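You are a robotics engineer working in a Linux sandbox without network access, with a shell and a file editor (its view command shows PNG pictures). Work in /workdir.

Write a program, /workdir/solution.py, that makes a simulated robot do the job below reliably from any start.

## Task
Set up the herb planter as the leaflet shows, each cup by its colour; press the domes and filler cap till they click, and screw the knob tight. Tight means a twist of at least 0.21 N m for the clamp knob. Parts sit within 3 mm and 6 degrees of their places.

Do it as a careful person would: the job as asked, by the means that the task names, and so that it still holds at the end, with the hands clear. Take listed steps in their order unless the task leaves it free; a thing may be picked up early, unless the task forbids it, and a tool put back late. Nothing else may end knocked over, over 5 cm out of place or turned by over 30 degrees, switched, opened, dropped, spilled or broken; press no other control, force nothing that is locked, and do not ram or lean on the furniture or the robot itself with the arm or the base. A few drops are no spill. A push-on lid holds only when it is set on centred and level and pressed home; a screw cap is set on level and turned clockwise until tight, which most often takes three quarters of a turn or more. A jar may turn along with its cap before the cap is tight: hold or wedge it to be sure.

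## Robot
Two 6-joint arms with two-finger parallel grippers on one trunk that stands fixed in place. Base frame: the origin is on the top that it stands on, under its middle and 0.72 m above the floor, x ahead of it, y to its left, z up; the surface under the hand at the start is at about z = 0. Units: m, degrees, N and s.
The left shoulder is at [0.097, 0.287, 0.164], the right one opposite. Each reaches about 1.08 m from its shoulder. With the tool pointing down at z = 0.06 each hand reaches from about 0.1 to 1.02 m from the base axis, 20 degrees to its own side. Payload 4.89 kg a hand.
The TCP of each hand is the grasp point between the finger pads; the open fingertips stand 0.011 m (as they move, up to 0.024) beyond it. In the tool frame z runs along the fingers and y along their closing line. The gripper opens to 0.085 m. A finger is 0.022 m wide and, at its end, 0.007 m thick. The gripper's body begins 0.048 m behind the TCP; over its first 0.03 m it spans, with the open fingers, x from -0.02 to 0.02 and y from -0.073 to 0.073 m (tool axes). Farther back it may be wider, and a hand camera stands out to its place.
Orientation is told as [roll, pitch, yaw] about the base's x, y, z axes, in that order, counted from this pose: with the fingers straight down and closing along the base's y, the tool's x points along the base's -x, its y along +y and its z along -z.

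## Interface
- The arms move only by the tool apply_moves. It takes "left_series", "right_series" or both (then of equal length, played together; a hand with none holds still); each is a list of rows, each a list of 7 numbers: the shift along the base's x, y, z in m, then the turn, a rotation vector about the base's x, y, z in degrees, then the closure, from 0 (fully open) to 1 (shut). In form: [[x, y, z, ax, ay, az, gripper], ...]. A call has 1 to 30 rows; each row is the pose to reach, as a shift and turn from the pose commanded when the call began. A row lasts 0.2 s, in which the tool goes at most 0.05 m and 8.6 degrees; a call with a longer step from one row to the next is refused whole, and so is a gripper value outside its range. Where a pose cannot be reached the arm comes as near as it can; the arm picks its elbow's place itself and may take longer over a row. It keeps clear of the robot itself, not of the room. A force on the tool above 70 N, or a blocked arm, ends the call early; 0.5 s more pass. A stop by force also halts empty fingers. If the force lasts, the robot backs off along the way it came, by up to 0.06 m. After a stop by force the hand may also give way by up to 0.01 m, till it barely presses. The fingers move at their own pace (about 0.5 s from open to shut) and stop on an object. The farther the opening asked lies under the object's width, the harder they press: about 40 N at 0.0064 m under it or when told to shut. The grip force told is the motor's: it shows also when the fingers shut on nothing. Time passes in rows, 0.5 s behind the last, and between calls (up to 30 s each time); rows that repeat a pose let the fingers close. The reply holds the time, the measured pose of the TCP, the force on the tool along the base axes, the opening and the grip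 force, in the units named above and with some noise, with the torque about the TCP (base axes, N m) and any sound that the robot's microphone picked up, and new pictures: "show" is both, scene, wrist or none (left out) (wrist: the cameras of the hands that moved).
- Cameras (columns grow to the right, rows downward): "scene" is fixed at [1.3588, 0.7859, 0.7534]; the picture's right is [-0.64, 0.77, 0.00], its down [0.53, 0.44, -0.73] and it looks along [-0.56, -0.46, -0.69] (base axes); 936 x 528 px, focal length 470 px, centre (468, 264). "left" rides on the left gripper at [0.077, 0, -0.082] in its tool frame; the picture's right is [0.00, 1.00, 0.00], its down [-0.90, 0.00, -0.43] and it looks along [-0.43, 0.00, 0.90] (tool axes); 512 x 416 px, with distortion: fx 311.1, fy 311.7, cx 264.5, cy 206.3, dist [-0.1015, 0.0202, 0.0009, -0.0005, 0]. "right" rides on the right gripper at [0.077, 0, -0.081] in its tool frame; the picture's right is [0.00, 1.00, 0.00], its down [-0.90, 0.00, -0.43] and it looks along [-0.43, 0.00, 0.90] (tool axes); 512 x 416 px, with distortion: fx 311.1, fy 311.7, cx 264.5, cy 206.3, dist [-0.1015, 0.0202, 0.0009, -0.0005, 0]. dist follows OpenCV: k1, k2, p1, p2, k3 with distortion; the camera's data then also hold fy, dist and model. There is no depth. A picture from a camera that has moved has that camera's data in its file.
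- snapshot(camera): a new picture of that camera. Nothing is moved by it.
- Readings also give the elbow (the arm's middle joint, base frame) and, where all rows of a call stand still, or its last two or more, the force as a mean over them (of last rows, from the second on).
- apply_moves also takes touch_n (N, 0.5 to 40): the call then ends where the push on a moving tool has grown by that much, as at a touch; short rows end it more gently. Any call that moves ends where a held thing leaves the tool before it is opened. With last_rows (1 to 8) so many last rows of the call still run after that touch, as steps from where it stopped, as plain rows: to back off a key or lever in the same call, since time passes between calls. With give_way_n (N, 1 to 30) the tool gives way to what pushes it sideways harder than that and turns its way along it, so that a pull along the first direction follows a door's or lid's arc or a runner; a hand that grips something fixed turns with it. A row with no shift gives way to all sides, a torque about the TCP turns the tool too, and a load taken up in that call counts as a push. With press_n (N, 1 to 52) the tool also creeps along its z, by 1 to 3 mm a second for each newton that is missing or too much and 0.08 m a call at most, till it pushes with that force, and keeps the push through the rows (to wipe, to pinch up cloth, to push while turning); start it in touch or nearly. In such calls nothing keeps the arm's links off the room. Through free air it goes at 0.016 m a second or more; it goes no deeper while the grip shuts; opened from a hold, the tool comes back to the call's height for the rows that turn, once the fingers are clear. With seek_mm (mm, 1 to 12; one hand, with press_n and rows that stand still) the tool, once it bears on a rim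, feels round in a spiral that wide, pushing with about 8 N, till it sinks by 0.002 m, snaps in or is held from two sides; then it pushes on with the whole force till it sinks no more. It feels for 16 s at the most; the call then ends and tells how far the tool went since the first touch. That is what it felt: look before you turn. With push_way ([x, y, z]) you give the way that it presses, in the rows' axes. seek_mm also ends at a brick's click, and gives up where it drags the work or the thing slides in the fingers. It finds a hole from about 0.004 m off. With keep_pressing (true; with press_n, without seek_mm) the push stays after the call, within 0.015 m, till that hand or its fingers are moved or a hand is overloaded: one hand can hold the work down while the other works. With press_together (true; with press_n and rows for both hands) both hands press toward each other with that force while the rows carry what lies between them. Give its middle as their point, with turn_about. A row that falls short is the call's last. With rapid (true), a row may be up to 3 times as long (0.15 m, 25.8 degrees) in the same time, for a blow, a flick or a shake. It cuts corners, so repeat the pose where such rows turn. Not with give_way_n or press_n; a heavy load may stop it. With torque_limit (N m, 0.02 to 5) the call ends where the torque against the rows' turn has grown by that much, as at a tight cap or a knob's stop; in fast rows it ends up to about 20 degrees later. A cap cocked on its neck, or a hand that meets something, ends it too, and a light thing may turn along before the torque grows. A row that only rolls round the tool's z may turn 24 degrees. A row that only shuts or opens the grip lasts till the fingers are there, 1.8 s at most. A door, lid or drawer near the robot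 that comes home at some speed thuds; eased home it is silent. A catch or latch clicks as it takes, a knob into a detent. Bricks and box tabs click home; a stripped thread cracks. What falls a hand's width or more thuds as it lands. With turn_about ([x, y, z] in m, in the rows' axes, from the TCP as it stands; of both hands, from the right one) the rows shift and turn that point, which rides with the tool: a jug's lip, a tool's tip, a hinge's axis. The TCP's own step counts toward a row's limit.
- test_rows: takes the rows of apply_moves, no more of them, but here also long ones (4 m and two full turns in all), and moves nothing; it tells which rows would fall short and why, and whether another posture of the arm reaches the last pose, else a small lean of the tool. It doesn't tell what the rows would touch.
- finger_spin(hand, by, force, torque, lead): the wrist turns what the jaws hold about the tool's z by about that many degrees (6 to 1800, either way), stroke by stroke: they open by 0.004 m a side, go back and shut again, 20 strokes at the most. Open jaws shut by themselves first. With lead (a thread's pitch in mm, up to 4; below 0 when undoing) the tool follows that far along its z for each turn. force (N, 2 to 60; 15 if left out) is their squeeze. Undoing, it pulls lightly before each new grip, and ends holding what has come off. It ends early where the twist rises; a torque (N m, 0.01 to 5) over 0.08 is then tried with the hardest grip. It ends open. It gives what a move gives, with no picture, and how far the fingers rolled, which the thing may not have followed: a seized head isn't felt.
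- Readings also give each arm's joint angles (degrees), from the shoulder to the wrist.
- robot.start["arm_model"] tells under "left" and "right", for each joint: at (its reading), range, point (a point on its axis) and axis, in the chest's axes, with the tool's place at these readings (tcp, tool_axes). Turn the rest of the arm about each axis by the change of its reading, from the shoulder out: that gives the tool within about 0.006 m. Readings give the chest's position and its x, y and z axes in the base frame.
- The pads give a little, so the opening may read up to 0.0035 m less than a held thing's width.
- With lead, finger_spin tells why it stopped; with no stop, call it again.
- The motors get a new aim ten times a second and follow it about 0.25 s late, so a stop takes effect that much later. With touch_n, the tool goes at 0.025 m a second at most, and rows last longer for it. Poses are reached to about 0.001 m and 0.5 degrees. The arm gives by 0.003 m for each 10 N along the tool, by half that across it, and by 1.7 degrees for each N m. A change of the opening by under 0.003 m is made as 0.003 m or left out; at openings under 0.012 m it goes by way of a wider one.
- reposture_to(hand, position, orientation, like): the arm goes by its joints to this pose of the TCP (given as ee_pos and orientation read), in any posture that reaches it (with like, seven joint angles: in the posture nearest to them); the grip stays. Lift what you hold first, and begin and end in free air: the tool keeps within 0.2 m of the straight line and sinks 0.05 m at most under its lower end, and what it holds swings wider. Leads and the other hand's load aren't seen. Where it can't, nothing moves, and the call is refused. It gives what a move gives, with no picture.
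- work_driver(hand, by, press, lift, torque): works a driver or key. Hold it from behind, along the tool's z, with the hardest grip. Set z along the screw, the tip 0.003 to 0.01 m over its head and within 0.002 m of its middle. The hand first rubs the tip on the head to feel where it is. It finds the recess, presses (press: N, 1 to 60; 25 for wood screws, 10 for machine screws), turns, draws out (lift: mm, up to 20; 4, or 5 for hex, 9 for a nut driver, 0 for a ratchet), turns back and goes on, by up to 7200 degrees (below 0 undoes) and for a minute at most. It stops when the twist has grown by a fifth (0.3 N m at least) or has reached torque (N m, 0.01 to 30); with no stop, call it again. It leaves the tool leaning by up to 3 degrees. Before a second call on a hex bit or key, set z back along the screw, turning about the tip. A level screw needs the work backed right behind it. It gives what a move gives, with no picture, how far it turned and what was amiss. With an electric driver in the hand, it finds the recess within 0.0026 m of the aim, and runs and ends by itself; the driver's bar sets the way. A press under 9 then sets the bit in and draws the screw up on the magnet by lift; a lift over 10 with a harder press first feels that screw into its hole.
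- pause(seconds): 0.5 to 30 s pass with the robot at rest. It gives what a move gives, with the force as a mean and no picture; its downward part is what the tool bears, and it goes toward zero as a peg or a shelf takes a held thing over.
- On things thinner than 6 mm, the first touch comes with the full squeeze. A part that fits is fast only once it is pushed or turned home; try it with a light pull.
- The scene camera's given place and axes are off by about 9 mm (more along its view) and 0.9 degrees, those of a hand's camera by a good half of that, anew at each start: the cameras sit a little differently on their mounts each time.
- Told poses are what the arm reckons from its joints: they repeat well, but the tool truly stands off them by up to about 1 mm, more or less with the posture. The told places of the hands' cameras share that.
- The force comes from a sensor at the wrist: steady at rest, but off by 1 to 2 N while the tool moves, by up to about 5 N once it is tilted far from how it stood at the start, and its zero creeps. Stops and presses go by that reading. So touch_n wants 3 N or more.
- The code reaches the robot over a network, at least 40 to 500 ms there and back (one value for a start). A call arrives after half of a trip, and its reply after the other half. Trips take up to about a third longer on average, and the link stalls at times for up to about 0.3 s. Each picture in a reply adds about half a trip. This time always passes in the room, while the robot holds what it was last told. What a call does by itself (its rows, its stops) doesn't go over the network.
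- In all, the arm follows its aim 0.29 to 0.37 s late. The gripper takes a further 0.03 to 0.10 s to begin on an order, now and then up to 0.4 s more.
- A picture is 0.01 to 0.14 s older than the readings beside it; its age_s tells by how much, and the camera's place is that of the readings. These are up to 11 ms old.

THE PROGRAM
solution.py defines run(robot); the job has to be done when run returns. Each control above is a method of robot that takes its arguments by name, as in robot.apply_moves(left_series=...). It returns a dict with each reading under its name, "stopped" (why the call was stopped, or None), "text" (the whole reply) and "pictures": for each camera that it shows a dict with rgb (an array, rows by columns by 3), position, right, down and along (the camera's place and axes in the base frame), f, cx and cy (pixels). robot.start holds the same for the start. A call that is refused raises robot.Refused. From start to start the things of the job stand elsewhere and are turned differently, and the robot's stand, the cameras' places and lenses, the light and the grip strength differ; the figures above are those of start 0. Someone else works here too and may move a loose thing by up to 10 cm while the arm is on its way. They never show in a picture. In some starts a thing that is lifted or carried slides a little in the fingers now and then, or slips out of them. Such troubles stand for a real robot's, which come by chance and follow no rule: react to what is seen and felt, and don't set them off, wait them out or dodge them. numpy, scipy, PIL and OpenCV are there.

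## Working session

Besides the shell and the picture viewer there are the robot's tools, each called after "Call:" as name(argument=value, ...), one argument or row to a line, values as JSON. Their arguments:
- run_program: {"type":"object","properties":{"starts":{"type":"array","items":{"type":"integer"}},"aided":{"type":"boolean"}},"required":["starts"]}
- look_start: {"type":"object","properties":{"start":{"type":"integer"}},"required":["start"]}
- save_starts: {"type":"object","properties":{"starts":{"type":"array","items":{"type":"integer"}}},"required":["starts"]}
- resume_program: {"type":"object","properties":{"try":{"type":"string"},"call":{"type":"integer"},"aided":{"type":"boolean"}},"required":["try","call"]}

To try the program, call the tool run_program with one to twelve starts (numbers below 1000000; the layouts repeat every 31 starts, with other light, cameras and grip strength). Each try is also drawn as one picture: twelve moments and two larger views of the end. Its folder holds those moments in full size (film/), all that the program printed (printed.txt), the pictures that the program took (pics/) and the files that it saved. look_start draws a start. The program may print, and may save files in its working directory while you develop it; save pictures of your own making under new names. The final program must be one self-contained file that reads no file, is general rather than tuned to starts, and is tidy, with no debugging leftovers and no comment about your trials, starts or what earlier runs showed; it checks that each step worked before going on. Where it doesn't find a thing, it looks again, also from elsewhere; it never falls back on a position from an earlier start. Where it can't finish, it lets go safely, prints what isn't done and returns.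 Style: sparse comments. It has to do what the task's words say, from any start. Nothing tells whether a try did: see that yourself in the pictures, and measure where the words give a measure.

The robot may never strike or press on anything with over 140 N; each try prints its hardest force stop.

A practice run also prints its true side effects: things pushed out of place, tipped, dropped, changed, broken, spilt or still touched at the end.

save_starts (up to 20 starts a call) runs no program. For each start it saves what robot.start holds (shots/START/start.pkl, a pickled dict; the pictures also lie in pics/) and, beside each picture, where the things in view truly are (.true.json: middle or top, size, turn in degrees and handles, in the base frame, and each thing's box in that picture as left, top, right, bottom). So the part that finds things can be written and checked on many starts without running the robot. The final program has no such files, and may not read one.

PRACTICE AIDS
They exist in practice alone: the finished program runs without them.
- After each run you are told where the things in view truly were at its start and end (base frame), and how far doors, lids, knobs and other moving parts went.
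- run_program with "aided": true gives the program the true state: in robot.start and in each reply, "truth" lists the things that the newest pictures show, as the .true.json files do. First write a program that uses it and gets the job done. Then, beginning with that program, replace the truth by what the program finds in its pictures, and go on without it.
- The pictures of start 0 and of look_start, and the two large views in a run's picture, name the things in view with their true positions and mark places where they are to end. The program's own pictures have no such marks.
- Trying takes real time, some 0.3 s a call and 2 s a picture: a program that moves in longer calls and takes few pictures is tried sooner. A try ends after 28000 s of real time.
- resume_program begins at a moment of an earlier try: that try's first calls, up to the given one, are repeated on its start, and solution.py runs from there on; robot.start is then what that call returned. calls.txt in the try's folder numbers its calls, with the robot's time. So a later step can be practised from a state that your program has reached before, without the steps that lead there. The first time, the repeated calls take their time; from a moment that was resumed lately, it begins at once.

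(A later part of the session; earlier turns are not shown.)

```bash
cd /workdir && sed -n 236,335p src/i_job.py; cat src/e_arm.py
```

```text
                break
            hand.aim_at(max(grip.opening, 0.06))
            self.travel(hover)
            views = self.sight(thing, views)
        else:
            raise Mishap(f"the {thing.name} can't be made out")
        hand.aim_at(grip.opening)
        self.settle(hover, within=0.8 * MM)
        if self.line(grip.tool, 0.01, touch=TOUCH):
            if np.linalg.norm(hand.pose.p - grip.tool.p) > 0.004:
                self.line(hover, 0.012)
                thing.missed.append(grip.tool.R)
                self.check_around(thing.middle)
                raise Mishap(f"something is in the way of the {thing.name}")
        if np.linalg.norm(hand.pose.p - grip.tool.p) > 0.0012:
            self.line(grip.tool, rest=1, touch=TOUCH)
        hand.open_to(grip.width - 0.004 if thing.shape.clear else 0)
        note("grip", thing.name, f"tilt {angle_between(grip.tool.axis, -Z):.0f} direct {grip.direct} w {hand.width / MM:.1f}/{grip.width / MM:.1f}", (hand.pose.p - grip.tool.p) / MM, hand.read("force"), hand.read("gripper_force"))  # dev
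        if not (hand.holds(grip.width) and -0.006 < hand.width - grip.width < 0.002):
            thing.missed.append(grip.tool.R)
            if not hand.holds(0.004) and thing.score < 0.6:
                self.world.mirages.append(Thing(thing.kind, thing.pose))
                thing.score = 0
            raise Mishap(f"the {thing.name} isn't gripped well")
        self.grip, self.held = grip, (thing, grip.tool.inv @ thing.kind.plain(thing.pose))
        slid = hand.pose.local(grip.tool.p) * [1, 0, 1]
        self.held = thing, Pose(slid) @ self.held[1]
        if self.lift(LIFT * Z):
            raise Mishap(f"the {thing.name} is stuck")

    def lift(self, way):
        """Lifts the held thing; where it turns out to be fast in the planter, it is let go. Tells whether it was."""
        start, thing, tank = self.hand.pose, self.held[0], self.world.one("tank")
        near = tank.shape.distance(tank.pose.local(with_height(start.p[:2], 0.03))) < 0.02
        stuck = self.line(start.shifted(way), 0.012, touch=4 if near else None)
        if stuck:
            self.line(start)
            self.release()
        return stuck

    def check_hold(self, view):
        (thing, hold), tool = self.held, self.hand.pose
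        found = in_fingers(view, thing.kind, tool, tool @ hold, tool(self.grip.tool.local(self.grip.point)))
        thing.pose, thing.score, self.held = found.pose, found.score, (thing, tool.inv @ found.pose)

    # ------------------------------------------------------------ putting down

    def release(self):
        if self.held:
            (thing, hold), self.held = self.held, None
            thing.pose = self.hand.pose @ hold
        self.hand.open_to(self.grip.width + 0.009)
        here = self.hand.pose
        ways = [0.06 * unit(Z - share * here.axis) for share in (9, 1, 0)]
        rooms = [self.planner.room(here.p + way, here.R, self.hand.aperture)[0] for way in ways]
        self.line(here.shifted(ways[int(np.argmax(np.minimum(rooms, 0.002)))]), 0.012)

    def set_aside(self):
        """Sets the held thing down where it can be taken better."""
        (thing, hold), grip = self.held, self.grip
        tool = self.planner.resting_place(thing, hold, grip.width, self.hand.pose, self.hand.joints, grip.seat)
        tool = tool or grip.tool
        self.travel(tool.shifted(0.04 * Z))
        self.picture()
        if angle_between(self.held[1].axis, hold.axis) > 12:
            raise Mishap(f"the {thing.name} has swung in the fingers")
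        goal, here = tool @ hold, self.hand.pose
        R = align(thing.pose.axis, goal.axis) @ here.R
        tool = Pose(goal.p - R @ self.held[1].p, R)
        self.line(tool.shifted(0.03 * Z))
        self.line(tool.shifted(-0.005 * Z), 0.003, touch=TOUCH - 1)
        note("aside", thing.name, goal.p / MM, f"tilt {goal.tilt:.0f} tool {angle_between(tool.axis, -Z):.0f}", (self.hand.pose.p - tool.p) / MM)  # dev
        self.release()

    def aimed(self, seat):
        """The tool pose nearest to the present one that has the held part on its seat."""
        (thing, hold), goal = self.held, self.planner.goal(seat)
        now = self.hand.pose @ hold
        if thing.kind.period:
            R = max((goal.R @ spin for spin in thing.kind.spins), key=lambda R: np.trace(R.T @ now.R))
        else:
            R = align(now.axis, goal.axis) @ now.R
        return Pose(goal.p, R) @ hold.inv

    def height_left(self, seat):
        return (self.hand.pose @ self.held[1]).p[2] - self.planner.goal(seat).p[2]

    def aim(self, seat):
        """Fits the held part and what takes it in one picture; tells whether that is where it was."""
        thing, hold = self.held
        found = self.world.fix_host(seat, [self.picture()])
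        if angle_between(self.held[1].axis, hold.axis) > 8 or np.linalg.norm(self.held[1].p - hold.p) > 0.008:
            self.grip.direct = angle_between(self.held[1].axis, -Z) < seat.pitch + 10
            raise Mishap(f"the {thing.name} has slid in the fingers")
        return found

    def insert(self, seat):
        thing, hold = self.held
        tool = self.planner.placing(thing, hold, self.grip.width, seat, self.hand.joints, -0.002)
        if tool is None:


# ---------------------------------------------------------------- arm and gripper

FULL_OPENING = 0.0853
CAMERA = Pose([0.0772, -0.0008, -0.0818], np.array([[0, 1, 0], [-0.9027, 0, -0.4302], [-0.4302, 0, 0.9027]]).T)


def fingertip(width):
    """How far the fingertips stand beyond the TCP."""
    return np.interp(width, [0.02, 0.034, 0.047, 0.06, 0.072, 0.085], [24, 23.1, 21.5, 19, 15.8, 11.2]) * MM


def fingers(width):
    """What the hand's own camera sees of the gripper."""
    half, tip, solids = width / 2 / MM, fingertip(width) / MM - 1.5, [box(-16, 16, -38, 38, -70, -52)]
    for x, inner, outer, back, front in ((11, 0, 7, 38, 0), (9, 0, 13, 45, 8), (14, 0, 22, 50, 33),
                                         (16, 0, 32, 75, 46)):
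        for low, high in ((half + inner, half + outer), (-half - outer, -half - inner)):
            solids.append(box(-x, x, low, high, tip - back, tip - front))
    return Shape(solids, step=100)


def beads(a, b, radius, count):
    return [(*p, radius) for p in np.linspace(a, b, count)]


def gripper_balls(width):
    half, tip, balls = width / 2 / MM, fingertip(width) / MM, []
    for s in (-1, 1):
        for x in (-7.5, 0, 7.5):
            balls += beads((x, s * (half + 3.5), tip - 3.8), (x, s * (half + 3.5), tip - 31), 3.8, 5)
        balls += beads((0, s * (half + 5), tip - 15), (0, s * (half + 5), tip - 35), 7.5, 3)
        for x in (-9, 9):
            balls += beads((x, s * (half + 8), tip - 46), (x, s * (half + 23), tip - 50), 11, 2)
            balls += beads((x, s * (half / 2 + 38), tip - 70), (x, s * 45, -88), 14, 2)
    balls += beads((0, 0, -86), (0, 0, -150), 39, 3) + [(77, 0, -93, 30), (50, 0, -108, 24)]
    return np.array(balls) * MM


class Kinematics:
    """Closed-form model of one arm; the right arm is the left one mirrored."""

    def __init__(self, start, side):
        model = start["arm_model"][side]
        points = np.array(model["point"] + [model["tcp"]])[[0, 1, 3, 4, 5, 6, 7]]
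        self.sign = 1 if side == "left" else -1
        self.base = points[0] + start["chest position"] if "chest position" in start else points[0] + 0.164 * Z
        self.limits = np.array(model["range"])[[0, 1, 3, 4, 5, 6]] + [[2, -2]]
        self.limits[2, 0] = 12
        self.shoulder, self.upper, self.fore, self.wrist, self.side, self.palm = 0.138, 0.425, 0.392, 0.1, 0.134, 0.242

    def plane(self, swing):
        zero = np.zeros_like(swing)
        return (np.stack([np.cos(swing), np.sin(swing), zero], -1),
                np.stack([-np.sin(swing), np.cos(swing), zero], -1) * self.sign)

    def forward(self, joints):
        """Tool places and axes, and balls that cover the links, for rows of joint angles."""
        q = np.radians(np.atleast_2d(joints))
        ahead, left = self.plane(-self.sign * q[:, 0])

        def leaning(angle):
            return np.sin(angle)[:, None] * ahead + np.cos(angle)[:, None] * Z

        pitch = q[:, 1] + q[:, 2] - q[:, 3] + np.pi / 2
        elbow = self.base + self.upper * leaning(q[:, 1])
        wrist = elbow + self.fore * leaning(q[:, 1] + q[:, 2])
        link, second = leaning(pitch), wrist - self.side * left
        z = np.sin(q[:, 4:5]) * leaning(pitch + np.pi / 2) - np.cos(q[:, 4:5]) * left
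        spin = self.sign * q[:, 5:6]
        x = -np.cos(spin) * link + np.sin(spin) * np.cross(z, link)
        third, neck = second + self.wrist * link, elbow - 0.09 * leaning(q[:, 1])
        parts = [(self.base - 0.158 * left, self.base - 0.11 * left, 0.057, 2),
                 (self.base - self.shoulder * left, neck - self.shoulder * left, 0.05, 12),
                 (neck - self.shoulder * left, elbow - self.shoulder * left, 0.069, 4),
                 (elbow - 0.15 * left, elbow - 0.02 * left, 0.06, 4), (elbow, wrist, 0.043, 11),
                 (wrist + 0.025 * left, second, 0.05, 5), (second - 0.03 * link, third, 0.05, 4),
                 (third - 0.03 * z, third + 0.02 * z, 0.05, 2), (third + 0.05 * z, third + 0.08 * z, 0.044, 2)]
        centres = np.concatenate([np.linspace(a, b, n, axis=1) for a, b, _, n in parts], 1)
        radii = np.concatenate([np.full(n, r) for _, _, r, n in parts])
        return third + self.palm * z, np.stack([x, np.cross(z, x), z], -1), centres, radii

    def inverse(self, p, R):
        """Joint angles for rows of tool places and axes; NaN where they are out of reach."""
        p, R = np.reshape(p, (-1, 3)), np.reshape(R, (-1, 3, 3))
        z = R[:, :, 2]
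        third = p - self.palm * z - self.base
        with np.errstate(invalid="ignore"):
            swing = np.arctan2(third[:, 1], third[:, 0]) + self.sign * np.arcsin(self.side / spread(third, 0))
            ahead, left = self.plane(swing)
            link = np.cross(z, left) * self.sign
            link /= np.linalg.norm(link, axis=1, keepdims=True)
            wrist = third - self.wrist * link
            out, up = np.sum(wrist * ahead, 1), wrist[:, 2]
            bend = np.arccos((out ** 2 + up ** 2 - self.upper ** 2 - self.fore ** 2) / (2 * self.upper * self.fore))
            lift = np.arctan2(out, up) - np.arctan2(self.fore * np.sin(bend), self.upper + self.fore * np.cos(bend))
            pitch = np.arctan2(np.sum(link * ahead, 1), link[:, 2])
            spin = np.arctan2(np.sum(R[:, :, 0] * np.cross(z, link), 1), -np.sum(R[:, :, 0] * link, 1))
            q = np.degrees(np.stack([-self.sign * swing, lift, bend, lift + bend - pitch + np.pi / 2,
                                     np.arccos(-np.sum(z * left, 1)), self.sign * spin], 1))
        q[:, 3] = (q[:, 3] + 76) % 360 - 76
        good = ((q >= self.limits[:, 0]) & (q <= self.limits[:, 1])).all(1) & (np.abs(q[:, 4] - 90) < 70)
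        q[~good] = np.nan
        return q


class Hand:
    def __init__(self, robot, side):
        self.robot, self.side, self.reading, self.closure = robot, side, robot.start, 0.0
        self.sounds = []
        self.arm = Kinematics(robot.start, side)

    def read(self, name):
        return np.array(self.reading[f"{self.side}_{name}"], float)

    @property
    def pose(self):
        return Pose(self.read("ee_pos"),
                    Rotation.from_euler("xyz", self.read("orientation"), degrees=True).as_matrix() @ DOWN)

    @property
    def joints(self):
        return self.read("joint angles")[[0, 1, 3, 4, 5, 6]]

    @property
    def width(self):
        return float(self.read("gripper_width"))

    @property
    def aperture(self):
        return (1 - self.closure) * FULL_OPENING

    @property
    def said(self):
        """The lines of the last reply that aren't readings."""
        return " ".join(line for line in self.reading["text"].splitlines()
                        if not line.startswith(("left", "right", "chest", "time_s")))

    @property
    def clicked(self):
        """Whether a click has been heard since `sounds` was cleared, and no pop after it."""
        return next((sound != "pop" for sound in self.sounds[::-1] if sound in ("snap", "click", "pop")), False)

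    def holds(self, width):
        return self.width > 0.55 * width and self.read("gripper_force") > 1

    def call(self, control, **options):
        self.reading = getattr(self.robot, control)(**options)
        self.sounds += re.findall(r"\w+", " ".join(re.findall(r"heard:(.*)", self.reading["text"])))
        return self.reading

    def follow(self, poses, **options):
        """Plays a list of closely spaced poses; returns why it was stopped, if it was."""
        origin, poses = self.pose, list(poses)
        while poses:
            rows = []
            while poses and len(rows) < 30:
                last = poses.pop(0)
                rows.append([*map(float, last.p - origin.p), *map(float, turn_of(last.R @ origin.R.T)), self.closure])
                if np.linalg.norm(rows[-1][3:6]) > 165:
                    break
            if self.call("apply_moves", **{f"{self.side}_series": rows}, show="none", **options)["stopped"]:
                return self.reading["stopped"]
            origin = last
        return None

    def aim_at(self, width):
        """Sets the opening that the fingers take with the next move."""
        self.closure = float(np.clip(1 - width / FULL_OPENING, 0, 1))

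    def open_to(self, width):
        self.aim_at(width)
        self.call("apply_moves", **{f"{self.side}_series": [[0.0] * 6 + [self.closure]]}, show="none")


def between(a, b, step=0.04):
    count = max(np.linalg.norm(b.p - a.p) / step, np.linalg.norm(turn_of(b.R @ a.R.T)) / 8, 1)
    return [a.toward(b, t) for t in np.linspace(0, 1, int(np.ceil(count)) + 1)[1:]]
```

```bash
cd /workdir && cat src/g_find.py
```

```text
# ---------------------------------------------------------------- finding things

class Thing:
    def __init__(self, kind, pose, score=0.0):
        self.kind, self.shape, self.name, self.pose, self.score = kind, kind.shape, kind.name, pose, score
        self.home, self.failures, self.missed = False, 0, []

    @property
    def middle(self):
        return self.pose(self.shape.middle)


def overlaps(a, b):
    """Whether two things of one kind are too near each other to be two."""
    return a.name == b.name and spread(a.middle, b.middle) < max(0.8 * np.ptp(a.shape.corners, axis=0).min(), 0.018)


def evidence(views, tint, points):
    """The mean, over the pictures that show them, of a colour at these points."""
    total, count = np.zeros((2,) + points.shape[:-1])
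    for view in views:
        uv = view.project(points)
        seen = sample(view.clear, uv)
        total += sample(view.tint(tint), uv) * seen
        count += seen
    return total / 255 / (count + 0.3)


def grid(centre, half, cell):
    steps = np.arange(-round(half / cell), round(half / cell) + 1) * cell
    return np.stack(np.meshgrid(centre[0] + steps, centre[1] + steps, indexing="ij"), -1)


def with_height(xy, z):
    return np.concatenate([xy, np.broadcast_to(z, xy.shape[:-1])[..., None]], -1)


def contrast(views, kind, pose, blockers):
    """How much more of its colour lies just inside a thing's outline than outside."""
    gains = []
    for view in views:
        eye, shape = view.pose.p, kind.shape
        index, outline = shape.visible(pose.local(eye))
        index = index[outline]
        points = pose(shape.points[index])
        uv = view.project(points)
        along = view.project(points + shape.tangents[index] @ pose.R.T * MM) - uv
        out = along[:, ::-1] * [1, -1] / (np.linalg.norm(along, axis=1, keepdims=True) + 1e-9)
        bulge = view.project(points + (shape.first + shape.second)[index] @ pose.R.T * MM) - uv
        width = max(2.5, 0.0024 * view.focal[0] / np.linalg.norm(eye - pose(shape.middle)))
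        out *= np.where(np.sum(out * bulge, 1) < 0, -width, width)[:, None]
        keep = view.shows(points) & (sample(view.clear, uv + out) > 0)
        for other, place in blockers:
            keep &= ~other.crossings(place.local(points), place.local(eye))[0]
        gains += list(view.excess(kind.edge_tint, uv - out, uv + out)[keep])
    return np.sum(gains) / (len(gains) + 5)


def deck_way_round(views, pose):
    """Of the deck's two ways round, the one whose filler hole lies where the pictures show no white."""
    poses = [pose, pose @ Pose(R=about_z(180))]
    whites = [np.concatenate([sample(v.tint("white"), v.project(hole))[v.shows(hole)] for v in views])
              for hole in (p(circle(5, DECK_THICK, *FILLER_HOLE, n=8)) for p in poses)]
    return poses[int(min(map(len, whites)) > 0 and whites[1].mean() < whites[0].mean() - 50)]


def in_fingers(view, kind, tool, pose, pivot):
    """Fits a held thing, which may have slid down or swung about a pivot between the pads."""
    shape, across = kind.shape, tool.R[:, 1]
    down = unit(across * across[2] - Z)

    def fitted(start, slack=(4, 1, 4, 1, 9, 0.5), reaches=(20, 14, 9, 6, 4, 3, 2)):
        return Thing(kind, *fit([view], shape, start, slack, reaches, kind.edge_tint, axes=tool.R, pivot=pivot))

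    best, free = fitted(pose, (0.8, 0.5, 0.8, 0.4, 1, 0.5), (6, 4, 3, 2, 2)), fitted(pose)
    note("hold", kind.name, *[f"{tool.local(t.pose.p) / MM - tool.local(pose.p) / MM} {turn_of(t.pose.R @ pose.R.T) @ across:.1f} {t.score:.2f}" for t in (best, free)])  # dev
    shift = np.linalg.norm(view.project(free.pose(shape.outline)) - view.project(best.pose(shape.outline)), axis=1)
    best = free if free.score > best.score + 0.07 and shift.max() > 2.5 else best
    if best.score < 0.5:
        swung = [Pose(pivot, turn(swing * across)) @ Pose(-pivot) @ pose for swing in (0, 20, 45, 70, 100, -20, -45, -70, -100)]
        fits = [fitted(start.shifted(slide * down)) for start in swung for slide in (0, 0.009, 0.018, 0.027, -0.009)
                if start(shape.centre)[2] < pose(shape.centre)[2] + 0.014 and shape.distance(start.local(pivot - slide * down)) < 0.009]
        other = max(fits, key=lambda thing: thing.score)
        note("hold search", kind.name, tool.local(other.pose.p) / MM - tool.local(pose.p) / MM, f"{turn_of(other.pose.R @ pose.R.T) @ across:.1f} {other.score:.2f}")  # dev
        best = other if other.score > max(best.score + 0.15, free.score + 0.05, 0.47) else best
    return best


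class World:
    """What is known of the things on the table."""

    def __init__(self, base):
        self.things, self.mirages, self.base, self.edges = [], [], base, None
        self.centre, self.reach = base[:2] + [0.5, -0.04], 0.72

    def map_table(self, views):
        xy = grid(self.centre, self.reach + 0.15, 0.01)
        labels, _ = ndimage.label(ndimage.binary_opening(evidence(views, "table", with_height(xy, 0)) > 0.6,
                                                         np.ones((3, 3))))
        self.edges = ConvexHull(xy[(np.bincount(labels.ravel()) > 20)[labels] & (labels > 0)]).equations

    def inset(self, xy):
        """How far points lie inside the table's edge."""
        return -(xy[..., :2] @ self.edges[:, :2].T + self.edges[:, 2]).max(-1)

    def all(self, name):
        return [thing for thing in self.things if thing.name == name]

    def one(self, name):
        return next(iter(self.all(name)), None)

    def loose(self):
        return [thing for thing in self.things if thing.kind.grips and not thing.home]

    @contextlib.contextmanager
    def without(self, thing):
        things, self.things = self.things, [other for other in self.things if other is not thing]
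        yield
        self.things = things

    def ground(self, xy, under=1.0, skip=()):
        """The height of the surface that a loose thing would lie on."""
        z = np.zeros(np.shape(xy)[:-1])
        for thing in self.things:
            top = thing.pose.p[2] + {"tray": 0.008, "stand": 0.008, "deck": 0.005, "tank": 0.004}.get(thing.name, 9)
            if top < under and thing not in skip:
                low, high = np.vstack(thing.shape.solids[0]).min(0), np.vstack(thing.shape.solids[0]).max(0)
                local = thing.pose.local(with_height(np.asarray(xy), top))
                z = np.where(((local > low) & (local < high))[..., :2].all(-1), np.maximum(z, top), z)
        return z

    def resting(self, kind, pose, skip):
        """The poses that a thing may settle in about a given one, also across the edge of a board."""
        middle = pose(kind.shape.middle)
        R = kind.nearest_rest(pose)[1]
        if kind.level:
            return [kind.lying(R, *middle[:2], kind.floor)]
        flat = kind.lying(R, *middle[:2], 0)
        points, middle, under = flat(kind.shape.points), flat(kind.shape.centre), middle[2] + 0.01
        points = points[points[:, 2] < 0.012]
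        rises = self.ground(points[:, :2], under, skip) - points[:, 2]
        if np.ptp(rises + points[:, 2]) < MM:
            return [flat.shifted(rises.max() * Z)]
        poses = []
        for offset in (0 * X, X, Y, -X, -Y):
            plane = linprog([*(0.002 + kind.shape.size / 25) * offset[:2], 1], -with_height(points[:, :2] - middle[:2], 1), -rises,
                            bounds=[(-0.45, 0.45)] * 2 + [(-1, 1)]).x
            leaning = Pose(middle, align(Z, [-plane[0], -plane[1], 1])) @ Pose(-middle) @ flat
            corners = leaning(kind.shape.points)
            if all(apart(kind, leaning, other)[1] > 3 for other in poses):
                poses.append(leaning.shifted((self.ground(corners[:, :2], under, skip) - corners[:, 2]).max() * Z))
        return poses

    def unlikeliness(self, kind, pose, skip):
        """A penalty for a pose that floats, is sunk into the ground or leans on nothing."""
        points = pose(kind.shape.points[::3])
        heights = points[:, 2] - self.ground(points[:, :2], pose(kind.shape.middle)[2] + 0.01, skip)
        gaps = np.min([t.kind.body.distance(t.pose.local(points)) for t in self.things if t not in skip]
                      + [points[:, 2] + 1], 0)
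        loose = min(heights.min(), max(gaps.min(), 0)) if heights.min() > 0 else -np.percentile(heights, 3)
        leaning = all(angle_between(pose.axis, rest.axis) > 7 for rest in self.resting(kind, pose, skip))
        return 0.03 * np.clip(loose / MM - 1.5, 0, 8) + 0.15 * (leaning and gaps[heights > 0.005].min(initial=1) > 0.003)

    def blockers(self, point, radius, views, skip=()):
        """Things that may hide some of a ball from these pictures."""
        found = []
        for thing in self.things:
            if thing in skip or thing.name == "stand" and thing.shape.distance(thing.pose.local(point)) < 0:
                continue
            lines = np.vstack([np.linspace(point, view.pose.p, 40) for view in views])
            if thing.kind.body.distance(thing.pose.local(lines)).min() < radius:
                found.append((thing.kind.body, thing.pose))
        return found

    def best_views(self, views, kind, pose, skip=(), most=5):
        """The nearest pictures that show a thing well."""
        points = pose(kind.shape.probes(2 * MM, 30)[0])
        ranked = []
        for view in views:
            seen = view.shows(points)
            if seen.mean() > 0.25:
                for shape, place in self.blockers(pose(kind.shape.middle), kind.shape.radius, [view], skip):
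                    seen &= ~shape.crossings(place.local(points), place.local(view.pose.p))[0]
                if seen.mean() > 0.25:
                    ranked.append((seen.mean() / np.linalg.norm(view.pose.p - points.mean(0)), len(ranked), view))
        return [view for *_, view in sorted(ranked, reverse=True)[:most]]

    def refine(self, kind, pose, views, skip=(), play=5.0, reaches=(6, 4, 3, 2, 2)):
        """Fits a thing as it rests flat and, if that explains the pictures clearly worse, leaning on something."""
        views = self.best_views(views, kind, pose, skip)
        if not views:
            return Thing(kind, pose)
        middle = pose(kind.shape.middle)
        blockers = self.blockers(middle, kind.shape.radius, views, skip)

        def fitted(start, slack, handicap):
            result, score = fit(views, kind.shape, start, slack, reaches, kind.edge_tint, blockers)
            if kind.edge_tint:
                score = np.sqrt(score * max(contrast(views, kind, result, blockers), 0.02))
            if kind is KINDS["deck"]:
                result = deck_way_round(views, result)
            handicap += 0.2 * sum(t.kind is kind and spread(t.middle, middle) < 0.015 for t in self.mirages)
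            return Thing(kind, result, score - handicap - kind.doubt * (kind.nearest_rest(result)[0] > 0))

        rests = self.resting(kind, pose, skip)
        spin = 0 if kind.period == 0 and abs(kind.nearest_rest(pose)[1][2, 2]) > 0.99 else 2 * play
        sway = [2 * (angle_between(rest.axis, kind.nearest_rest(rest)[1][:, 2]) > 1) for rest in rests]
        best = max((fitted(rest, [play, play, 0.4, s, s, spin], 0) for rest, s in zip(rests, sway)), key=lambda t: t.score)
        if kind.level:
            best.pose.p[2] = rests[0].p[2]
        if kind.level or best.score > 0.85:
            return best
        leaning = all(np.linalg.norm(r.p - pose.p) > 0.002 or angle_between(r.axis, pose.axis) > 3 for r in rests)
        free = fitted(pose if leaning else best.pose, [play, play, play, 9, 9, spin], 0.05)
        free.score -= self.unlikeliness(kind, free.pose, skip)
        return max(best, free, key=lambda thing: thing.score)

    def spots(self, kind, views, centre, reach, most, skip):
        """Places where the pictures agree on a patch of the thing's colour and size."""
        shape = kind.shape
        cell = np.clip(shape.size / 16, 4 * MM, 16 * MM)
        xy = grid(centre, reach, cell)
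        low = kind.lying(kind.rests[0], 0, 0, 0)(shape.middle)[2]
        points = with_height(xy, kind.floor + low if kind.level else self.ground(xy, skip=skip) + min(low, 0.02))
        patch = evidence(views, kind.tint, points)
        blur = max(np.ptp(shape.corners, axis=0)[:2].min() / 4 / cell, 0.8)
        patch = ndimage.gaussian_filter(patch, blur) - 0.8 * ndimage.gaussian_filter(patch, 3 * blur)
        peaks = (patch == ndimage.maximum_filter(patch, int(2.5 * blur) * 2 + 1)) & (patch > 0.03)
        patch *= np.interp(self.inset(xy), [-0.16, -0.15, -0.02], [0, 0.5, 1])
        peaks &= (patch > 0) & (spread(xy, self.base[:2]) > 0.2) & (spread(xy, 0) > 0.1) & (xy[..., 0] > 0)
        for leaflet in set(self.all("leaflet")) - set(skip):
            peaks &= LEAFLET.distance(leaflet.pose.local(with_height(xy, 0.001))) > 0
        return points[peaks][np.argsort(-patch[peaks])][:most]

    def guesses(self, kind, views, spot, rests, skip):
        """The resting poses near a spot that best match where the pictures show the thing's colour."""
        shape = kind.shape
        cell = np.clip(shape.size / 22, 2.5 * MM, 12 * MM)
        half = 8 * cell + shape.radius + 3 * cell
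        ground = kind.floor if kind.level else float(self.ground(spot[:2], skip=skip))
        levels = ground + np.arange(0, np.ptp(shape.corners[:, 2]) + (0 if kind.level else 0.03), cell) + cell / 2
        xy = grid(spot, half, cell)
        near = [v for v in views if v.shows(spot + shape.corners[::7] - shape.middle).any()]
        volume = evidence(near, kind.tint, np.stack([with_height(xy, z) for z in levels], 2))
        corner = np.r_[xy[0, 0], levels[0]]
        shifts = with_height(grid((0, 0), 8, 1), 0).reshape(-1, 3).astype(int)
        found = []
        for k, rest in enumerate(rests):
            period = kind.period if abs(rest[2, 2]) > 0.99 else 360
            for yaw in np.arange(0, max(period, 1), 7.5 if shape.size > 0.1 else 15):
                pose = kind.lying(about_z(yaw) @ rest, *spot[:2], ground)
                means = []
                for probes in shape.probes(cell):
                    index = np.round((pose(probes) - corner) / cell).astype(int)
                    index[:, 2] = np.clip(index[:, 2], 0, len(levels) - 1)
                    means.append(volume[tuple(np.moveaxis(index + shifts[:, None], -1, 0))].mean(1))
                score = means[0] - 0.8 * means[1]
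                found.append((score.max(), k, pose.shifted(shifts[score.argmax()] * cell)))
        distinct = []
        for score, k, pose in sorted(found, key=lambda f: -f[0]):
            rivals = [other for _, rest, other in distinct if rest == k]
            if len(rivals) < (2 if len(rests) > 1 else 3) and all(apart(kind, pose, o)[1] > 40 for o in rivals):
                distinct.append((score, k, pose))
        return [(score, pose) for score, _, pose in distinct if not self.taken(kind, pose, skip)]

    def taken(self, kind, pose, skip=()):
        """Whether a known thing already fills this place."""
        points, others = pose(kind.shape.probes(3 * MM, 40)[0]), [t for t in self.things if t not in skip]
        return any(overlaps(Thing(kind, pose), thing) for thing in others) or any(
            np.mean(thing.kind.body.distance(thing.pose.local(points)) < 0.001) > 0.45
            for thing in others if kind.level or thing.kind.tint != "wood")

    def second_thoughts(self, thing, views, skip):
        """Tries the poses that look much alike: any rest of a squat thing, a lying post or the leaflet shifted."""
        kind, middle, poses = thing.kind, thing.shape.middle, []
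        if kind.shape.size < 0.03 and 0.3 < thing.score < 0.8:
            turns = [about_z(yaw) @ rest for rest in kind.rests for yaw in range(0, 360, 30 if rest[2, 0] ** 2 > 0.5 else 360)]
            poses = [Pose(thing.middle, R) @ Pose(-middle) for R in turns]
        elif kind.name == "post" and thing.score < 0.6 and thing.pose.tilt > 60:
            poses = [thing.pose @ Pose(middle + shift * Z, turn(flip * X)) @ Pose(-middle)
                     for shift in np.arange(-0.06, 0.061, 0.008) for flip in (0, 180)]
        elif kind.name == "leaflet" and thing.score < 0.55:
            starts = [thing.pose @ Pose(shift * Y, about_z(yaw)) for shift in (0, 0.04, -0.04) for yaw in (0, 10, -10)]
            poses = [fit(views, LEAFLET, start, [20, 20, 0.4, 0, 0, 8], (40, 28, 20, 14, 9), "white")[0]
                     for start in starts]
        return max([thing] + [self.refine(kind, pose, views, skip) for pose in poses], key=lambda t: t.score)

    def examine(self, kind, views, spot, guesses, skip):
        """The best fit among first guesses; where that is poor, among leaning and shifted ones too."""
        large = kind.shape.size > 0.1

        def best(poses, *others):
            reaches = (14, 9, 6, 4, 3, 2) if large else (6, 4, 3, 2)
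            fits = [self.refine(kind, pose, views, skip, 10 if large else 5, reaches) for pose in poses]
            return max(fits + list(others), key=lambda t: t.score)

        thing = best([pose for score, pose in guesses if score > 0.55 * guesses[0][0]])
        thing = self.second_thoughts(thing, views, skip)
        if thing.score < 0.6 and guesses[0][0] > 0.15:
            if large:
                poses = [thing.pose @ Pose(kind.shape.size / 8 * d) for d in (0 * X, X, -X, Y, -Y)]
                poses.append(thing.pose @ Pose(2 * kind.shape.solids[0][0].mean(0) * [1, 1, 0], about_z(180)))
            else:
                leans = [turn([0, tilt, 0]) for tilt in (18, 45, 135)]
                poses = [thing.pose] + [pose for _, pose in self.guesses(kind, views, spot, leans, skip)[:3]]
            thing = best(poses, thing)
        return thing

    def search(self, kind, views, centre, reach, count=1, skip=()):
        """The best matches for a kind of thing among those not yet known."""
        options = [(spot, self.guesses(kind, views, spot, kind.rests, skip))
                   for spot in self.spots(kind, views, centre, reach, count + 5, skip)]
        options = sorted([o for o in options if o[1]], key=lambda o: -o[1][0][0])
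        found = []
        for spot, guesses in options:
            sure = sum(thing.score > 0.55 for thing in found) >= count
            if guesses[0][0] < (0.7 * options[count - 1][1][0][0] if sure else 0.08):
                break
            if any(t.score > 0.55 and spread(t.middle, guesses[0][1](kind.shape.middle)) < 0.015 for t in found):
                continue
            thing = self.examine(kind, views, spot, guesses, skip)
            twins = [t for t in found if overlaps(t, thing)]
            if not self.taken(kind, thing.pose, skip) and all(t.score < thing.score for t in twins):
                found = [t for t in found if t not in twins] + [thing]
        return sorted([t for t in found if t.score > 0.25], key=lambda thing: -thing.score)[:count]

    def well_seen(self, thing, views):
        return max(view.shows(thing.pose(thing.shape.outline)).mean() for view in views) > 0.6

    def planter(self):
        return [thing for thing in self.things if thing.home or thing.name == "tank"]

    def anchor(self):
        """The part by which the planter is followed."""
        return next((thing for thing in self.things if thing.kind is SEATED_DECK), self.one("tank"))

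    def put(self, thing, pose):
        """Gives a thing a new pose; the tank and the parts in it move as one."""
        motion = pose @ thing.pose.inv
        motion.R = turn(turn_of(motion.R))
        for other in self.planter() if thing in self.planter() else [thing]:
            other.pose = motion @ other.pose

    def track(self, thing, views):
        """Finds a thing again, where it was or, in the newest picture, nearby."""
        found = self.refine(thing.kind, thing.pose, views, [thing], reaches=(9, 6, 4, 3, 2, 2))
        found = self.second_thoughts(found, views, [thing])
        if found.score < 0.5:
            skip = self.planter() if thing in self.planter() else [thing]
            others = self.search(thing.kind, views if thing.kind.level else views[-1:], thing.middle, 0.15, 1, skip)
            note("track", thing.name, f"{found.score:.2f}", [((t.middle - thing.middle) / MM, round(t.pose.tilt), round(float(t.score), 2)) for t in others])  # dev
            needed = max(found.score + 0.2, 0.5) if thing.kind.level else max(found.score + 0.1, 0.38)
            found = next((t for t in others if t.score > needed), found)
        if found.score < 0.25 or any(overlaps(found, other) for other in self.things if other is not thing):
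            return False
        if thing.kind is SEATED_DECK and abs(wrap(found.pose.yaw - thing.pose.yaw)) > 90:
            found.pose = found.pose @ Pose(R=about_z(180))
        self.put(thing, found.pose)
        thing.score = found.score
        return True

    def refit(self, thing, views, slack, reaches=(6, 4, 3, 2, 2), **options):
        """Fits a part of the planter about its known pose; returns the pose and how well the pictures confirm it."""
        blockers = self.blockers(thing.middle, thing.shape.radius, views, [thing])
        return fit(views, thing.shape, thing.pose, slack, reaches, thing.kind.edge_tint, blockers, **options)

    def fix_host(self, seat, views):
        """Refits the planter, and then the part of it that has this seat; tells whether it is there."""
        host = self.one(seat.host)
        for part in dict.fromkeys([self.anchor(), self.one("tank")]):
            pose, score = max((self.refit(part, views, [1.5, 1.5, 0.6, 0, 0, 1], reaches)
                               for reaches in ((3, 2, 2), (9, 6, 4, 3, 2, 2))), key=lambda f: f[1])
            note("anchor", part.name, (pose.p - part.pose.p) / MM, f"{wrap(pose.yaw - part.pose.yaw):.2f} {score:.2f}")  # dev
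            if score > 0.35:
                self.put(part, Pose([*pose.p[:2], part.pose.p[2]], pose.R))
                break
        if host is self.anchor():
            return score > 0.35
        mouth = (host.pose @ seat.place)(seat.depth * Z)
        if host.name == "post":
            pose, own = max((self.refit(host, views, [0.4, 0.4, 0.2, 1, 1, 2], (reach, 6, 4, 3, 2, 2), focus=mouth,
                                        pivot=host.pose(0.02 * Z)) for reach in (6, 11, 18)), key=lambda f: f[1])
        else:
            pose, own = self.refit(host, views, [0.8, 0.8, 0.1, 0, 0, 0], (7, 5, 3, 2, 2),
                                   focus=mouth if host.name == "tank" else None)
        note("host", host.name, ((pose @ seat.place)(seat.depth * Z) - mouth) / MM, f"{wrap(pose.yaw - host.pose.yaw):.2f} {own:.2f}")  # dev
        if own > 0.35:
            host.pose = pose
        return score > 0.35 or own > 0.5

    def post_in_holder(self, views):
        """The post, if the pictures show its edges over the stand's holder; that also tells the stand's way round."""
        options = []
        for stand in self.all("stand"):
            for quarter in range(4):
                start = stand.pose @ Pose(R=about_z(90 * quarter))
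                board = self.examine(stand.kind, views, start.p, [(1, start)], [stand]).pose
                start = board @ at(*POST_HOLDER)
                pose, edges = fit(self.best_views(views, KINDS["post"], start, [stand]), POST, start,
                                  [2, 2, 0.4, 1.5, 1.5, 3], (6, 4, 3, 2), blockers=[(STAND, board)], pivot=start.p)
                options.append((edges, quarter, pose, board))
                if edges > 0.5:
                    break
            edges, _, pose, board = max(options)
            if edges > 0.3:
                stand.pose = board
                return [Thing(KINDS["post"], pose, edges)]
        return []

    def complete(self, views, names):
        """Looks through the pictures for the things of these kinds that aren't known yet."""
        for kind in (KINDS[name] for name in names):
            missing = kind.count - len(self.all(kind.name))
            if missing:
                self.things += (kind.name == "post" and self.post_in_holder(views)
                                or self.search(kind, views, self.centre, self.reach, missing))
            if kind.name == "leaflet":
                for view in views:
                    self.hide_leaflet(view)

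    def hide_leaflet(self, view):
        for leaflet in self.all("leaflet"):
            face = leaflet.pose(np.mgrid[-0.211:0.2111:12j, 0:1:9j].reshape(2, -1).T @ [X, LEAFLET_TOP])
            face = face[view.pose.local(face)[:, 2] > 0.04]
            if len(face) > 2:
                mask = np.zeros_like(view.clear)
                view.cover(cv2.fillConvexPoly(mask, cv2.convexHull(np.int32(view.project(face))), 1), 0)

    def height_error(self, views):
        """How much too high the pictures put the large things that stand on the table."""
        errors = [fit(self.best_views(views, t.kind, t.pose, [t]), t.shape, t.pose, [4, 4, 6, 0, 0, 2],
                      (6, 4, 3, 2, 2), t.kind.tint)[0].p[2] for t in self.all("tank") + self.all("tray")]
        return np.mean(errors or [0])


def apart(kind, a, b):
    """Distance and angle between two poses of a thing, as far as its symmetry lets one tell."""
    middle = kind.shape.middle
    if kind.period == 0:
        return np.linalg.norm(a(middle) - b(middle)), angle_between(a.axis, b.axis)
    angles = [np.linalg.norm(turn_of(a.R.T @ b.R @ about_z(spin))) for spin in range(0, 360, kind.period)]
    return np.linalg.norm(a(middle) - b(middle)), min(angles)
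```

```bash
cd /workdir && cat src/c_parts.py src/d_fit.py src/f_see.py
```

```text
# ---------------------------------------------------------------- the kit (mm; origin under each part)

PUMP_SEAT = (-28, 18, 5)
SOCKET, POST_HOLDER = (0, 87, 20), (88, -26.5, 8)
DECK_SEAT, DECK_THICK = 72, 5
STICK_HOLE, FILLER_HOLE = (-34, -44), (34, -38)
CUP_HOLES = {"blue": (-88, 32), "orange": (88, 32), "yellow": (88, -32), "purple": (-88, -32)}


def bracket(side):
    outline = [(11.7, 20.1), (26.1, 20.1), (26.1, -20.1), (11.7, -20.1),
               (11.7, -16.4), (22.4, -16.4), (22.4, 16.4), (11.7, 16.4)]
    return np.array([[PUMP_SEAT[0] + side * x, PUMP_SEAT[1] + y, 14.5] for x, y in outline]) * MM


def walls(thick, top):
    return [box(-130, 130, 70 - thick, 70, 0, top), box(-130, 130, -70, thick - 70, 0, top),
            box(130 - thick, 130, -70, 70, 0, top), box(-130, thick - 130, -70, 70, 0, top)]


TANK = Shape([rounded(-130, 130, -70, 70, 0.3, 82, 4.4), box(-17, 17, 69, 104, 0, 60)],
             [rectangle(-10.3, 10.3, 76.7, 97.3, 60), bracket(-1), bracket(1)], mouth=(120, 60, 78))
DECK = Shape([box(-125.2, 125.2, -65, 65, 1, DECK_THICK), box(-5.5, 5.5, -19, 30, DECK_THICK, 29)],
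             holes=[[circle(radius, z, *place, n=n) for z in (-0.2, DECK_THICK - 0.2)] for radius, place, n in
                    [(4.4, STICK_HOLE, 16), (10.7, FILLER_HOLE, 24), *[(16.8, p, 36) for p in CUP_HOLES.values()]]])
LAMP = Shape([box(-99, 99, -109.5, -63, 0.6, 18), box(-12, 12, -63, -17, 0.6, 17.6), square(17, 0.6, 17.6)],
             holes=[square(7.3, 0.6, 17.6)])
POST = Shape([square(10, 0, 170), square(7, 170, 184) + square(5.5, 184, 187)[1:],
              [circle(radius, z, n=16) for radius, z in ((3.8, 187), (3.8, 198.3), (3.1, 199.8))]],
             [rectangle(-7, 7, -7, 7, 184)], step=1.5, most=14)
PUMP = Shape([rounded(-22, 22, -16, 16, 0, 34, 3.2), lathe((5.7, 34), (5.7, 58))], [circle(3.8, 58, n=12)], 2)
CUP = Shape([lathe((13, 0), (16.5, 40.3)), lathe((22, 40.3), (22, 49.5)), lathe((17.8, 49.5), (17.8, 56.4))],
            [circle(14.1, 56.4)])
PELLET = Shape([lathe((10.2, 0), (12.8, 61.8))], [circle(3.5, 61.8, n=12)], 2)
DOME = Shape([lathe((21.5, 0), (21.5, 24.5), (19.8, 29.9), (15.6, 33.8), (10.6, 35.3))], [circle(19.4, 0)], clear=True)
STICK = Shape([lathe((2.6, 0), (4, 4), (4, 49.7)), lathe((8.7, 49.7), (8.7, 65.7), (7.7, 66.7))], step=2)
CAP = Shape([lathe((8.2, 0), (10.2, 3), (10.7, 6), (10.7, 9.4)), lathe((13.9, 9.4), (13.9, 22.7), (12.7, 23.9))],
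            step=2)
KNOB = Shape([lathe((14.4, 0), (15, 15.2), (12.1, 20))], [circle(12.1, 20)], 2)
TRAY = Shape([box(-135, 135, -150, 150, 0, 8), box(-125, 125, -58, -18, 8, 24), square(15, 8, 38, 33, 112)],
             [circle(11.4, 24, x, -38, n=16) for x in (-99, -33, 33, 99)], step=5)
STAND = Shape([box(-135, 135, -150, 150, 0, 8), square(20, 8, 38, *POST_HOLDER[:2])], step=5)
LEAFLET_TOP = np.array([0, 153, 264.3]) * MM
LEAFLET = Shape([[rectangle(-211, 211, 0, 3, 0), rectangle(-211, 211, -1.5, 1.5, 0) + LEAFLET_TOP],
                 box(-211, 211, 3, 193, 0, 3)], step=7)
TANK_WALLS = Shape(walls(8, 72) + walls(3.8, 81) + [box(-130, 130, -70, 70, 0, 4), box(-17, 17, 69, 104, 0, 60),
                                                    box(-54, -2, -2, 38, 4, 14.4)], step=50)


def at(x, y, z):
    return Pose(np.array([x, y, z]) * MM)


class Kind:
    """A sort of thing.

    rests: the tilts it can lie in, the usual one first; period: its symmetry in degrees (0: round);
    grips: (point, width, bite, closing line or None for any across its axis), in mm;
    floor: the height at which it stands, if it always stands level."""

    def __init__(self, name, shape, tint, rests=(0,), period=0, count=1, grips=(), doubt=0.03, floor=None):
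        self.name, self.shape, self.tint, self.period, self.count = name, shape, tint, period, count
        self.grips, self.doubt, self.body = grips, doubt, TANK_WALLS if shape is TANK else shape
        self.rests = [turn(rest if np.ndim(rest) else [0, rest, 0]) for rest in rests]
        self.spins, self.stands = [about_z(spin) for spin in range(0, 360, period or 15)], rests[0] == 0
        self.floor, self.level, self.edge_tint = floor, floor is not None, None if tint == "metal" else tint

    def lying(self, R, x, y, ground):
        """The pose in which the thing, turned by R, rests with its middle over x, y."""
        middle = R @ self.shape.middle
        return Pose([x - middle[0], y - middle[1], ground - (self.shape.corners @ R[2]).min()], R)

    def plain(self, pose):
        """The same pose with a round thing rolled so that its y is level."""
        return pose if self.period else Pose(pose.p, about_z(heading(pose.axis)) @ turn([0, pose.tilt, 0]))

    def nearest_rest(self, pose):
        """The number of the resting attitude that is nearest to a pose, and that attitude."""
        R = self.plain(pose).R
        ups = [(k, R @ spin @ rest[2]) for k, rest in enumerate(self.rests) for spin in self.spins]
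        k, up = max(ups, key=lambda u: u[1][2])
        return k, align(up, Z) @ R


KINDS = {kind.name: kind for kind in [
    Kind("leaflet", LEAFLET, "white", period=360, floor=0), Kind("tank", TANK, "green", period=360, floor=0),
    Kind("tray", TRAY, "wood", period=360, floor=0), Kind("stand", STAND, "wood", period=360, floor=0),
    Kind("deck", DECK, "white", period=360, grips=[((0, 0, 18), 12, 10, X)]),
    Kind("lamp", LAMP, "black", period=360, grips=[((0, -47, 9.5), 24, 6, X)]),
    Kind("post", POST, "metal", (0, 90), 90, grips=[((0, 0, 148), 20, 12, X), ((0, 0, 148), 20, 12, Y)]),
    *[Kind(colour, CUP, colour, (0, 77.5, 180), grips=[((0, 0, 46), 44, 4, None), ((0, 0, 28), 56.4, 6, Z)])
      for colour in CUP_HOLES],
    Kind("stick", STICK, "red", (84, 0, 180), grips=[((0, 0, 58), 17.4, 6, None), ((0, 0, 30), 8, 3, None)], doubt=0),
    Kind("cap", CAP, "teal", (0, 90, 180), grips=[((0, 0, 17.5), 27.8, 6, None), ((0, 0, 12), 24, 6, Z)]),
    Kind("knob", KNOB, "lime", (0, 90, 180), grips=[((0, 0, 11), 29.8, 5.5, None), ((0, 0, 10), 20, 6, Z)], doubt=0.1),
    Kind("pump", PUMP, "black", (0, 90, (90, 0, 0)), 180, grips=[((0, 0, 24), 44, 9, X), ((0, 0, 24), 32, 9, Y)]),
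    Kind("pellet", PELLET, "brown", (0, 87.6, 180), count=4, grips=[((0, 0, 56), 25.2, 5, None)], doubt=0.06),
    Kind("dome", DOME, "glass", (0, 90, 180), count=4, grips=[((0, 0, 15), 42.8, 10, None)], doubt=0.12)]}
SEATED_DECK = Kind("deck", DECK, "white", period=360, floor=(DECK_SEAT + 1) * MM)


# ---------------------------------------------------------------- fitting shapes to pictures

def match_edges(view, shape, pose, reach, tint=None, blockers=(), focus=None):
    """Looks across each seen edge of the shape for the picture's edge, up to `reach` pixels off."""
    eye = view.pose.p
    index, outline = shape.visible(pose.local(eye))
    points = pose(shape.points[index])
    uv = view.project(points)
    keep = view.shows(points)
    if focus is not None:
        keep &= np.linalg.norm(points - focus, axis=1) < 0.03
    for other, place in blockers:
        keep &= ~other.crossings(place.local(points), place.local(eye))[0]
    index, outline, points, uv = index[keep], outline[keep], points[keep], uv[keep]
    if not len(index):
        return None
    along = view.project(points + shape.tangents[index] @ pose.R.T * MM) - uv
    normal = along[:, ::-1] * [1, -1] / (np.linalg.norm(along, axis=1, keepdims=True) + 1e-9)
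    outward = view.project(points + (shape.first + shape.second)[index] @ pose.R.T * MM) - uv
    normal *= np.where(np.sum(normal * outward, 1) < 0, -1, 1)[:, None]
    steps = np.arange(-reach - 2.5, reach + 2.6, 0.5)
    line = uv[:, None] + steps[None, :, None] * normal[:, None]
    side = normal[:, None, ::-1] * [0.8, -0.8]
    colour = sum(sample(view.smooth, line + k * side) for k in (-1, 0, 1)) / 3
    level = ndimage.uniform_filter1d(colour.mean(2), 15, axis=1)[:, 4:-4]
    strength = np.linalg.norm(colour[:, 6:-2] - colour[:, 2:-6], axis=2) / (level + 40)
    left, mid, right = strength[:, :-2], strength[:, 1:-1], strength[:, 2:]
    worth = mid / (mid + 0.25) * ((mid >= left) & (mid > right) & (mid > 0.05))
    worth *= sample(view.clear, line[:, 5:-5])
    if tint is not None:
        drop = np.maximum(view.excess(tint, line[:, :-10], line[:, 10:]), 0)
        worth *= np.where(outline[:, None], 0.3 + 1.2 * drop, 0.7)
    offsets = steps[5:-5]
    best = np.argmax(worth * np.exp(-(offsets / reach) ** 2), 1)
    pick = np.arange(len(best)), best
    fine = 0.25 * (left - right)[pick] / np.minimum((left - 2 * mid + right)[pick], -1e-6)
    target = uv + normal * (offsets[best] + np.clip(fine, -0.25, 0.25))[:, None]
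    return index, target, normal, worth[pick]


def edge_misses(view, shape, pose, match):
    index, target, normal, _ = match
    return np.sum((view.project(pose(shape.points[index])) - target) * normal, 1)


def solve(misses, weights, slack, pull, scale):
    """Robust Gauss-Newton step; `slack` is each unknown's prior spread about `pull`."""
    base = misses(np.zeros(len(slack)))
    jacobian = np.stack([(misses(d) - base) / 1e-5 for d in np.eye(len(slack)) * 1e-5], 1)
    prior, x = np.diag(1 / slack ** 2), np.zeros(len(slack))
    for _ in range(5):
        w = weights / (1 + ((base + jacobian @ x) / scale) ** 2) ** 2 / scale ** 2 * 0.1
        x = np.linalg.solve(jacobian.T @ (jacobian * w[:, None]) + prior, prior @ pull - jacobian.T @ (w * base))
    return x


def fit(views, shape, start, slack, reaches=(9, 6, 4, 3, 2, 2), tint=None, blockers=(), axes=np.eye(3), pivot=None,
        focus=None):
    """Refines a pose; slack gives the play in mm and degrees along and about `axes`; only edges near `focus` count.

    Returns the pose and the share of the shape's edges that the pictures confirm."""
    pivot = start(shape.middle) if pivot is None else pivot
    frame = Pose(pivot, axes)
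    slack = np.r_[np.array(slack[:3]) * MM, np.radians(slack[3:])] + 1e-7
    inner, x, matches = frame.inv @ start, np.zeros(6), []

    def placed(step):
        return frame.nudged(step) @ inner

    for reach in reaches:
        matches = [(v, match_edges(v, shape, placed(x), reach, tint, blockers, focus)) for v in views]
        matches = [(v, m) for v, m in matches if m]
        if not matches:
            return start, 0.0

        def misses(d):
            pose = placed(x + d)
            return np.concatenate([edge_misses(v, shape, pose, m) for v, m in matches])

        x = x + solve(misses, np.concatenate([m[3] for _, m in matches]), slack, -x, 0.45 * reach)
    found = np.concatenate([m[3] for _, m in matches])
    good = np.exp(-misses(np.zeros(6)) ** 2 / 1.5) * np.minimum(1, found / 0.2)
    return placed(x), good.sum() / (len(good) + 10)


# ---------------------------------------------------------------- camera calibration

def landmarks(view, sift):
    grey = cv2.cvtColor(view.rgb.astype(np.uint8), cv2.COLOR_RGB2GRAY)
    keys, codes = sift.detectAndCompute(grey, cv2.erode((view.clear * 255).astype(np.uint8), np.ones((13, 13))))
    if len(keys) < 2:
        return None
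    return view.rays([k.pt for k in keys]) @ view.pose.R, codes


def calibrate(views):
    """The camera's true seat on the hand: the one under which rays to the same landmark meet."""
    sift = cv2.SIFT_create(700, 3, 0.012, 10, 1.6, True)
    seen = [(v.told, *m) for v in views for m in [landmarks(v, sift)] if m]
    pairs = [(i, j, seen[i][1][m.queryIdx], seen[j][1][m.trainIdx])
             for i in range(len(seen)) for j in range(i) if 0.03 < spread(seen[i][0].p, seen[j][0].p) < 0.5
             for m, n in cv2.BFMatcher().knnMatch(seen[i][2], seen[j][2], k=2) if m.distance < 0.72 * n.distance]
    first, second, ray_a, ray_b = map(np.array, zip(*pairs))

    def misses(x):
        cameras = [told.nudged(x) for told, _, _ in seen]
        p, R = np.array([c.p for c in cameras]), np.array([c.R for c in cameras])
        a, b = np.einsum("nij,nj->ni", R[first], ray_a), np.einsum("nij,nj->ni", R[second], ray_b)
        across_a, across_b = np.cross(p[first] - p[second], a), np.cross(p[first] - p[second], b)
        return views[0].focal[0] * np.sum(across_a * b, 1) / np.sqrt(np.sum(across_a ** 2 + across_b ** 2, 1))

    x, slack = np.zeros(6), np.r_[[6 * MM] * 3, np.radians([0.7] * 3)]
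    for scale in (6, 4, 2.5, 1.5, 1, 0.7, 0.5):
        x = x + solve(lambda d: misses(x + d), np.ones(len(first)), slack, -x, scale)
    return Pose().nudged(x)


def table_grey(views):
    pixels = np.vstack([v.smooth[v.clear > 0][::23] for v in views]) + 4
    features = np.c_[np.log(pixels[:, [0, 2]] / pixels[:, 1:2]), np.log(pixels[:, 1])]
    mode = np.array([-0.04, -0.03, 4.7])
    for width in (0.15, 0.1, 0.07, 0.05, 0.04, 0.04):
        weights = np.exp(-0.5 * np.sum(((features - mode) / [width, width, 6 * width]) ** 2, 1))
        mode = weights @ features / weights.sum()
    return np.exp([mode[0], 0, mode[1]] + mode[2])
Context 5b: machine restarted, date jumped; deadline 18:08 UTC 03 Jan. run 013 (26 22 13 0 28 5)
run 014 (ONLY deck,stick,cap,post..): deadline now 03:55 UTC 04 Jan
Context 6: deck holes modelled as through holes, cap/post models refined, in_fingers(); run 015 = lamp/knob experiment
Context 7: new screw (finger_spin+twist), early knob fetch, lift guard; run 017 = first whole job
```

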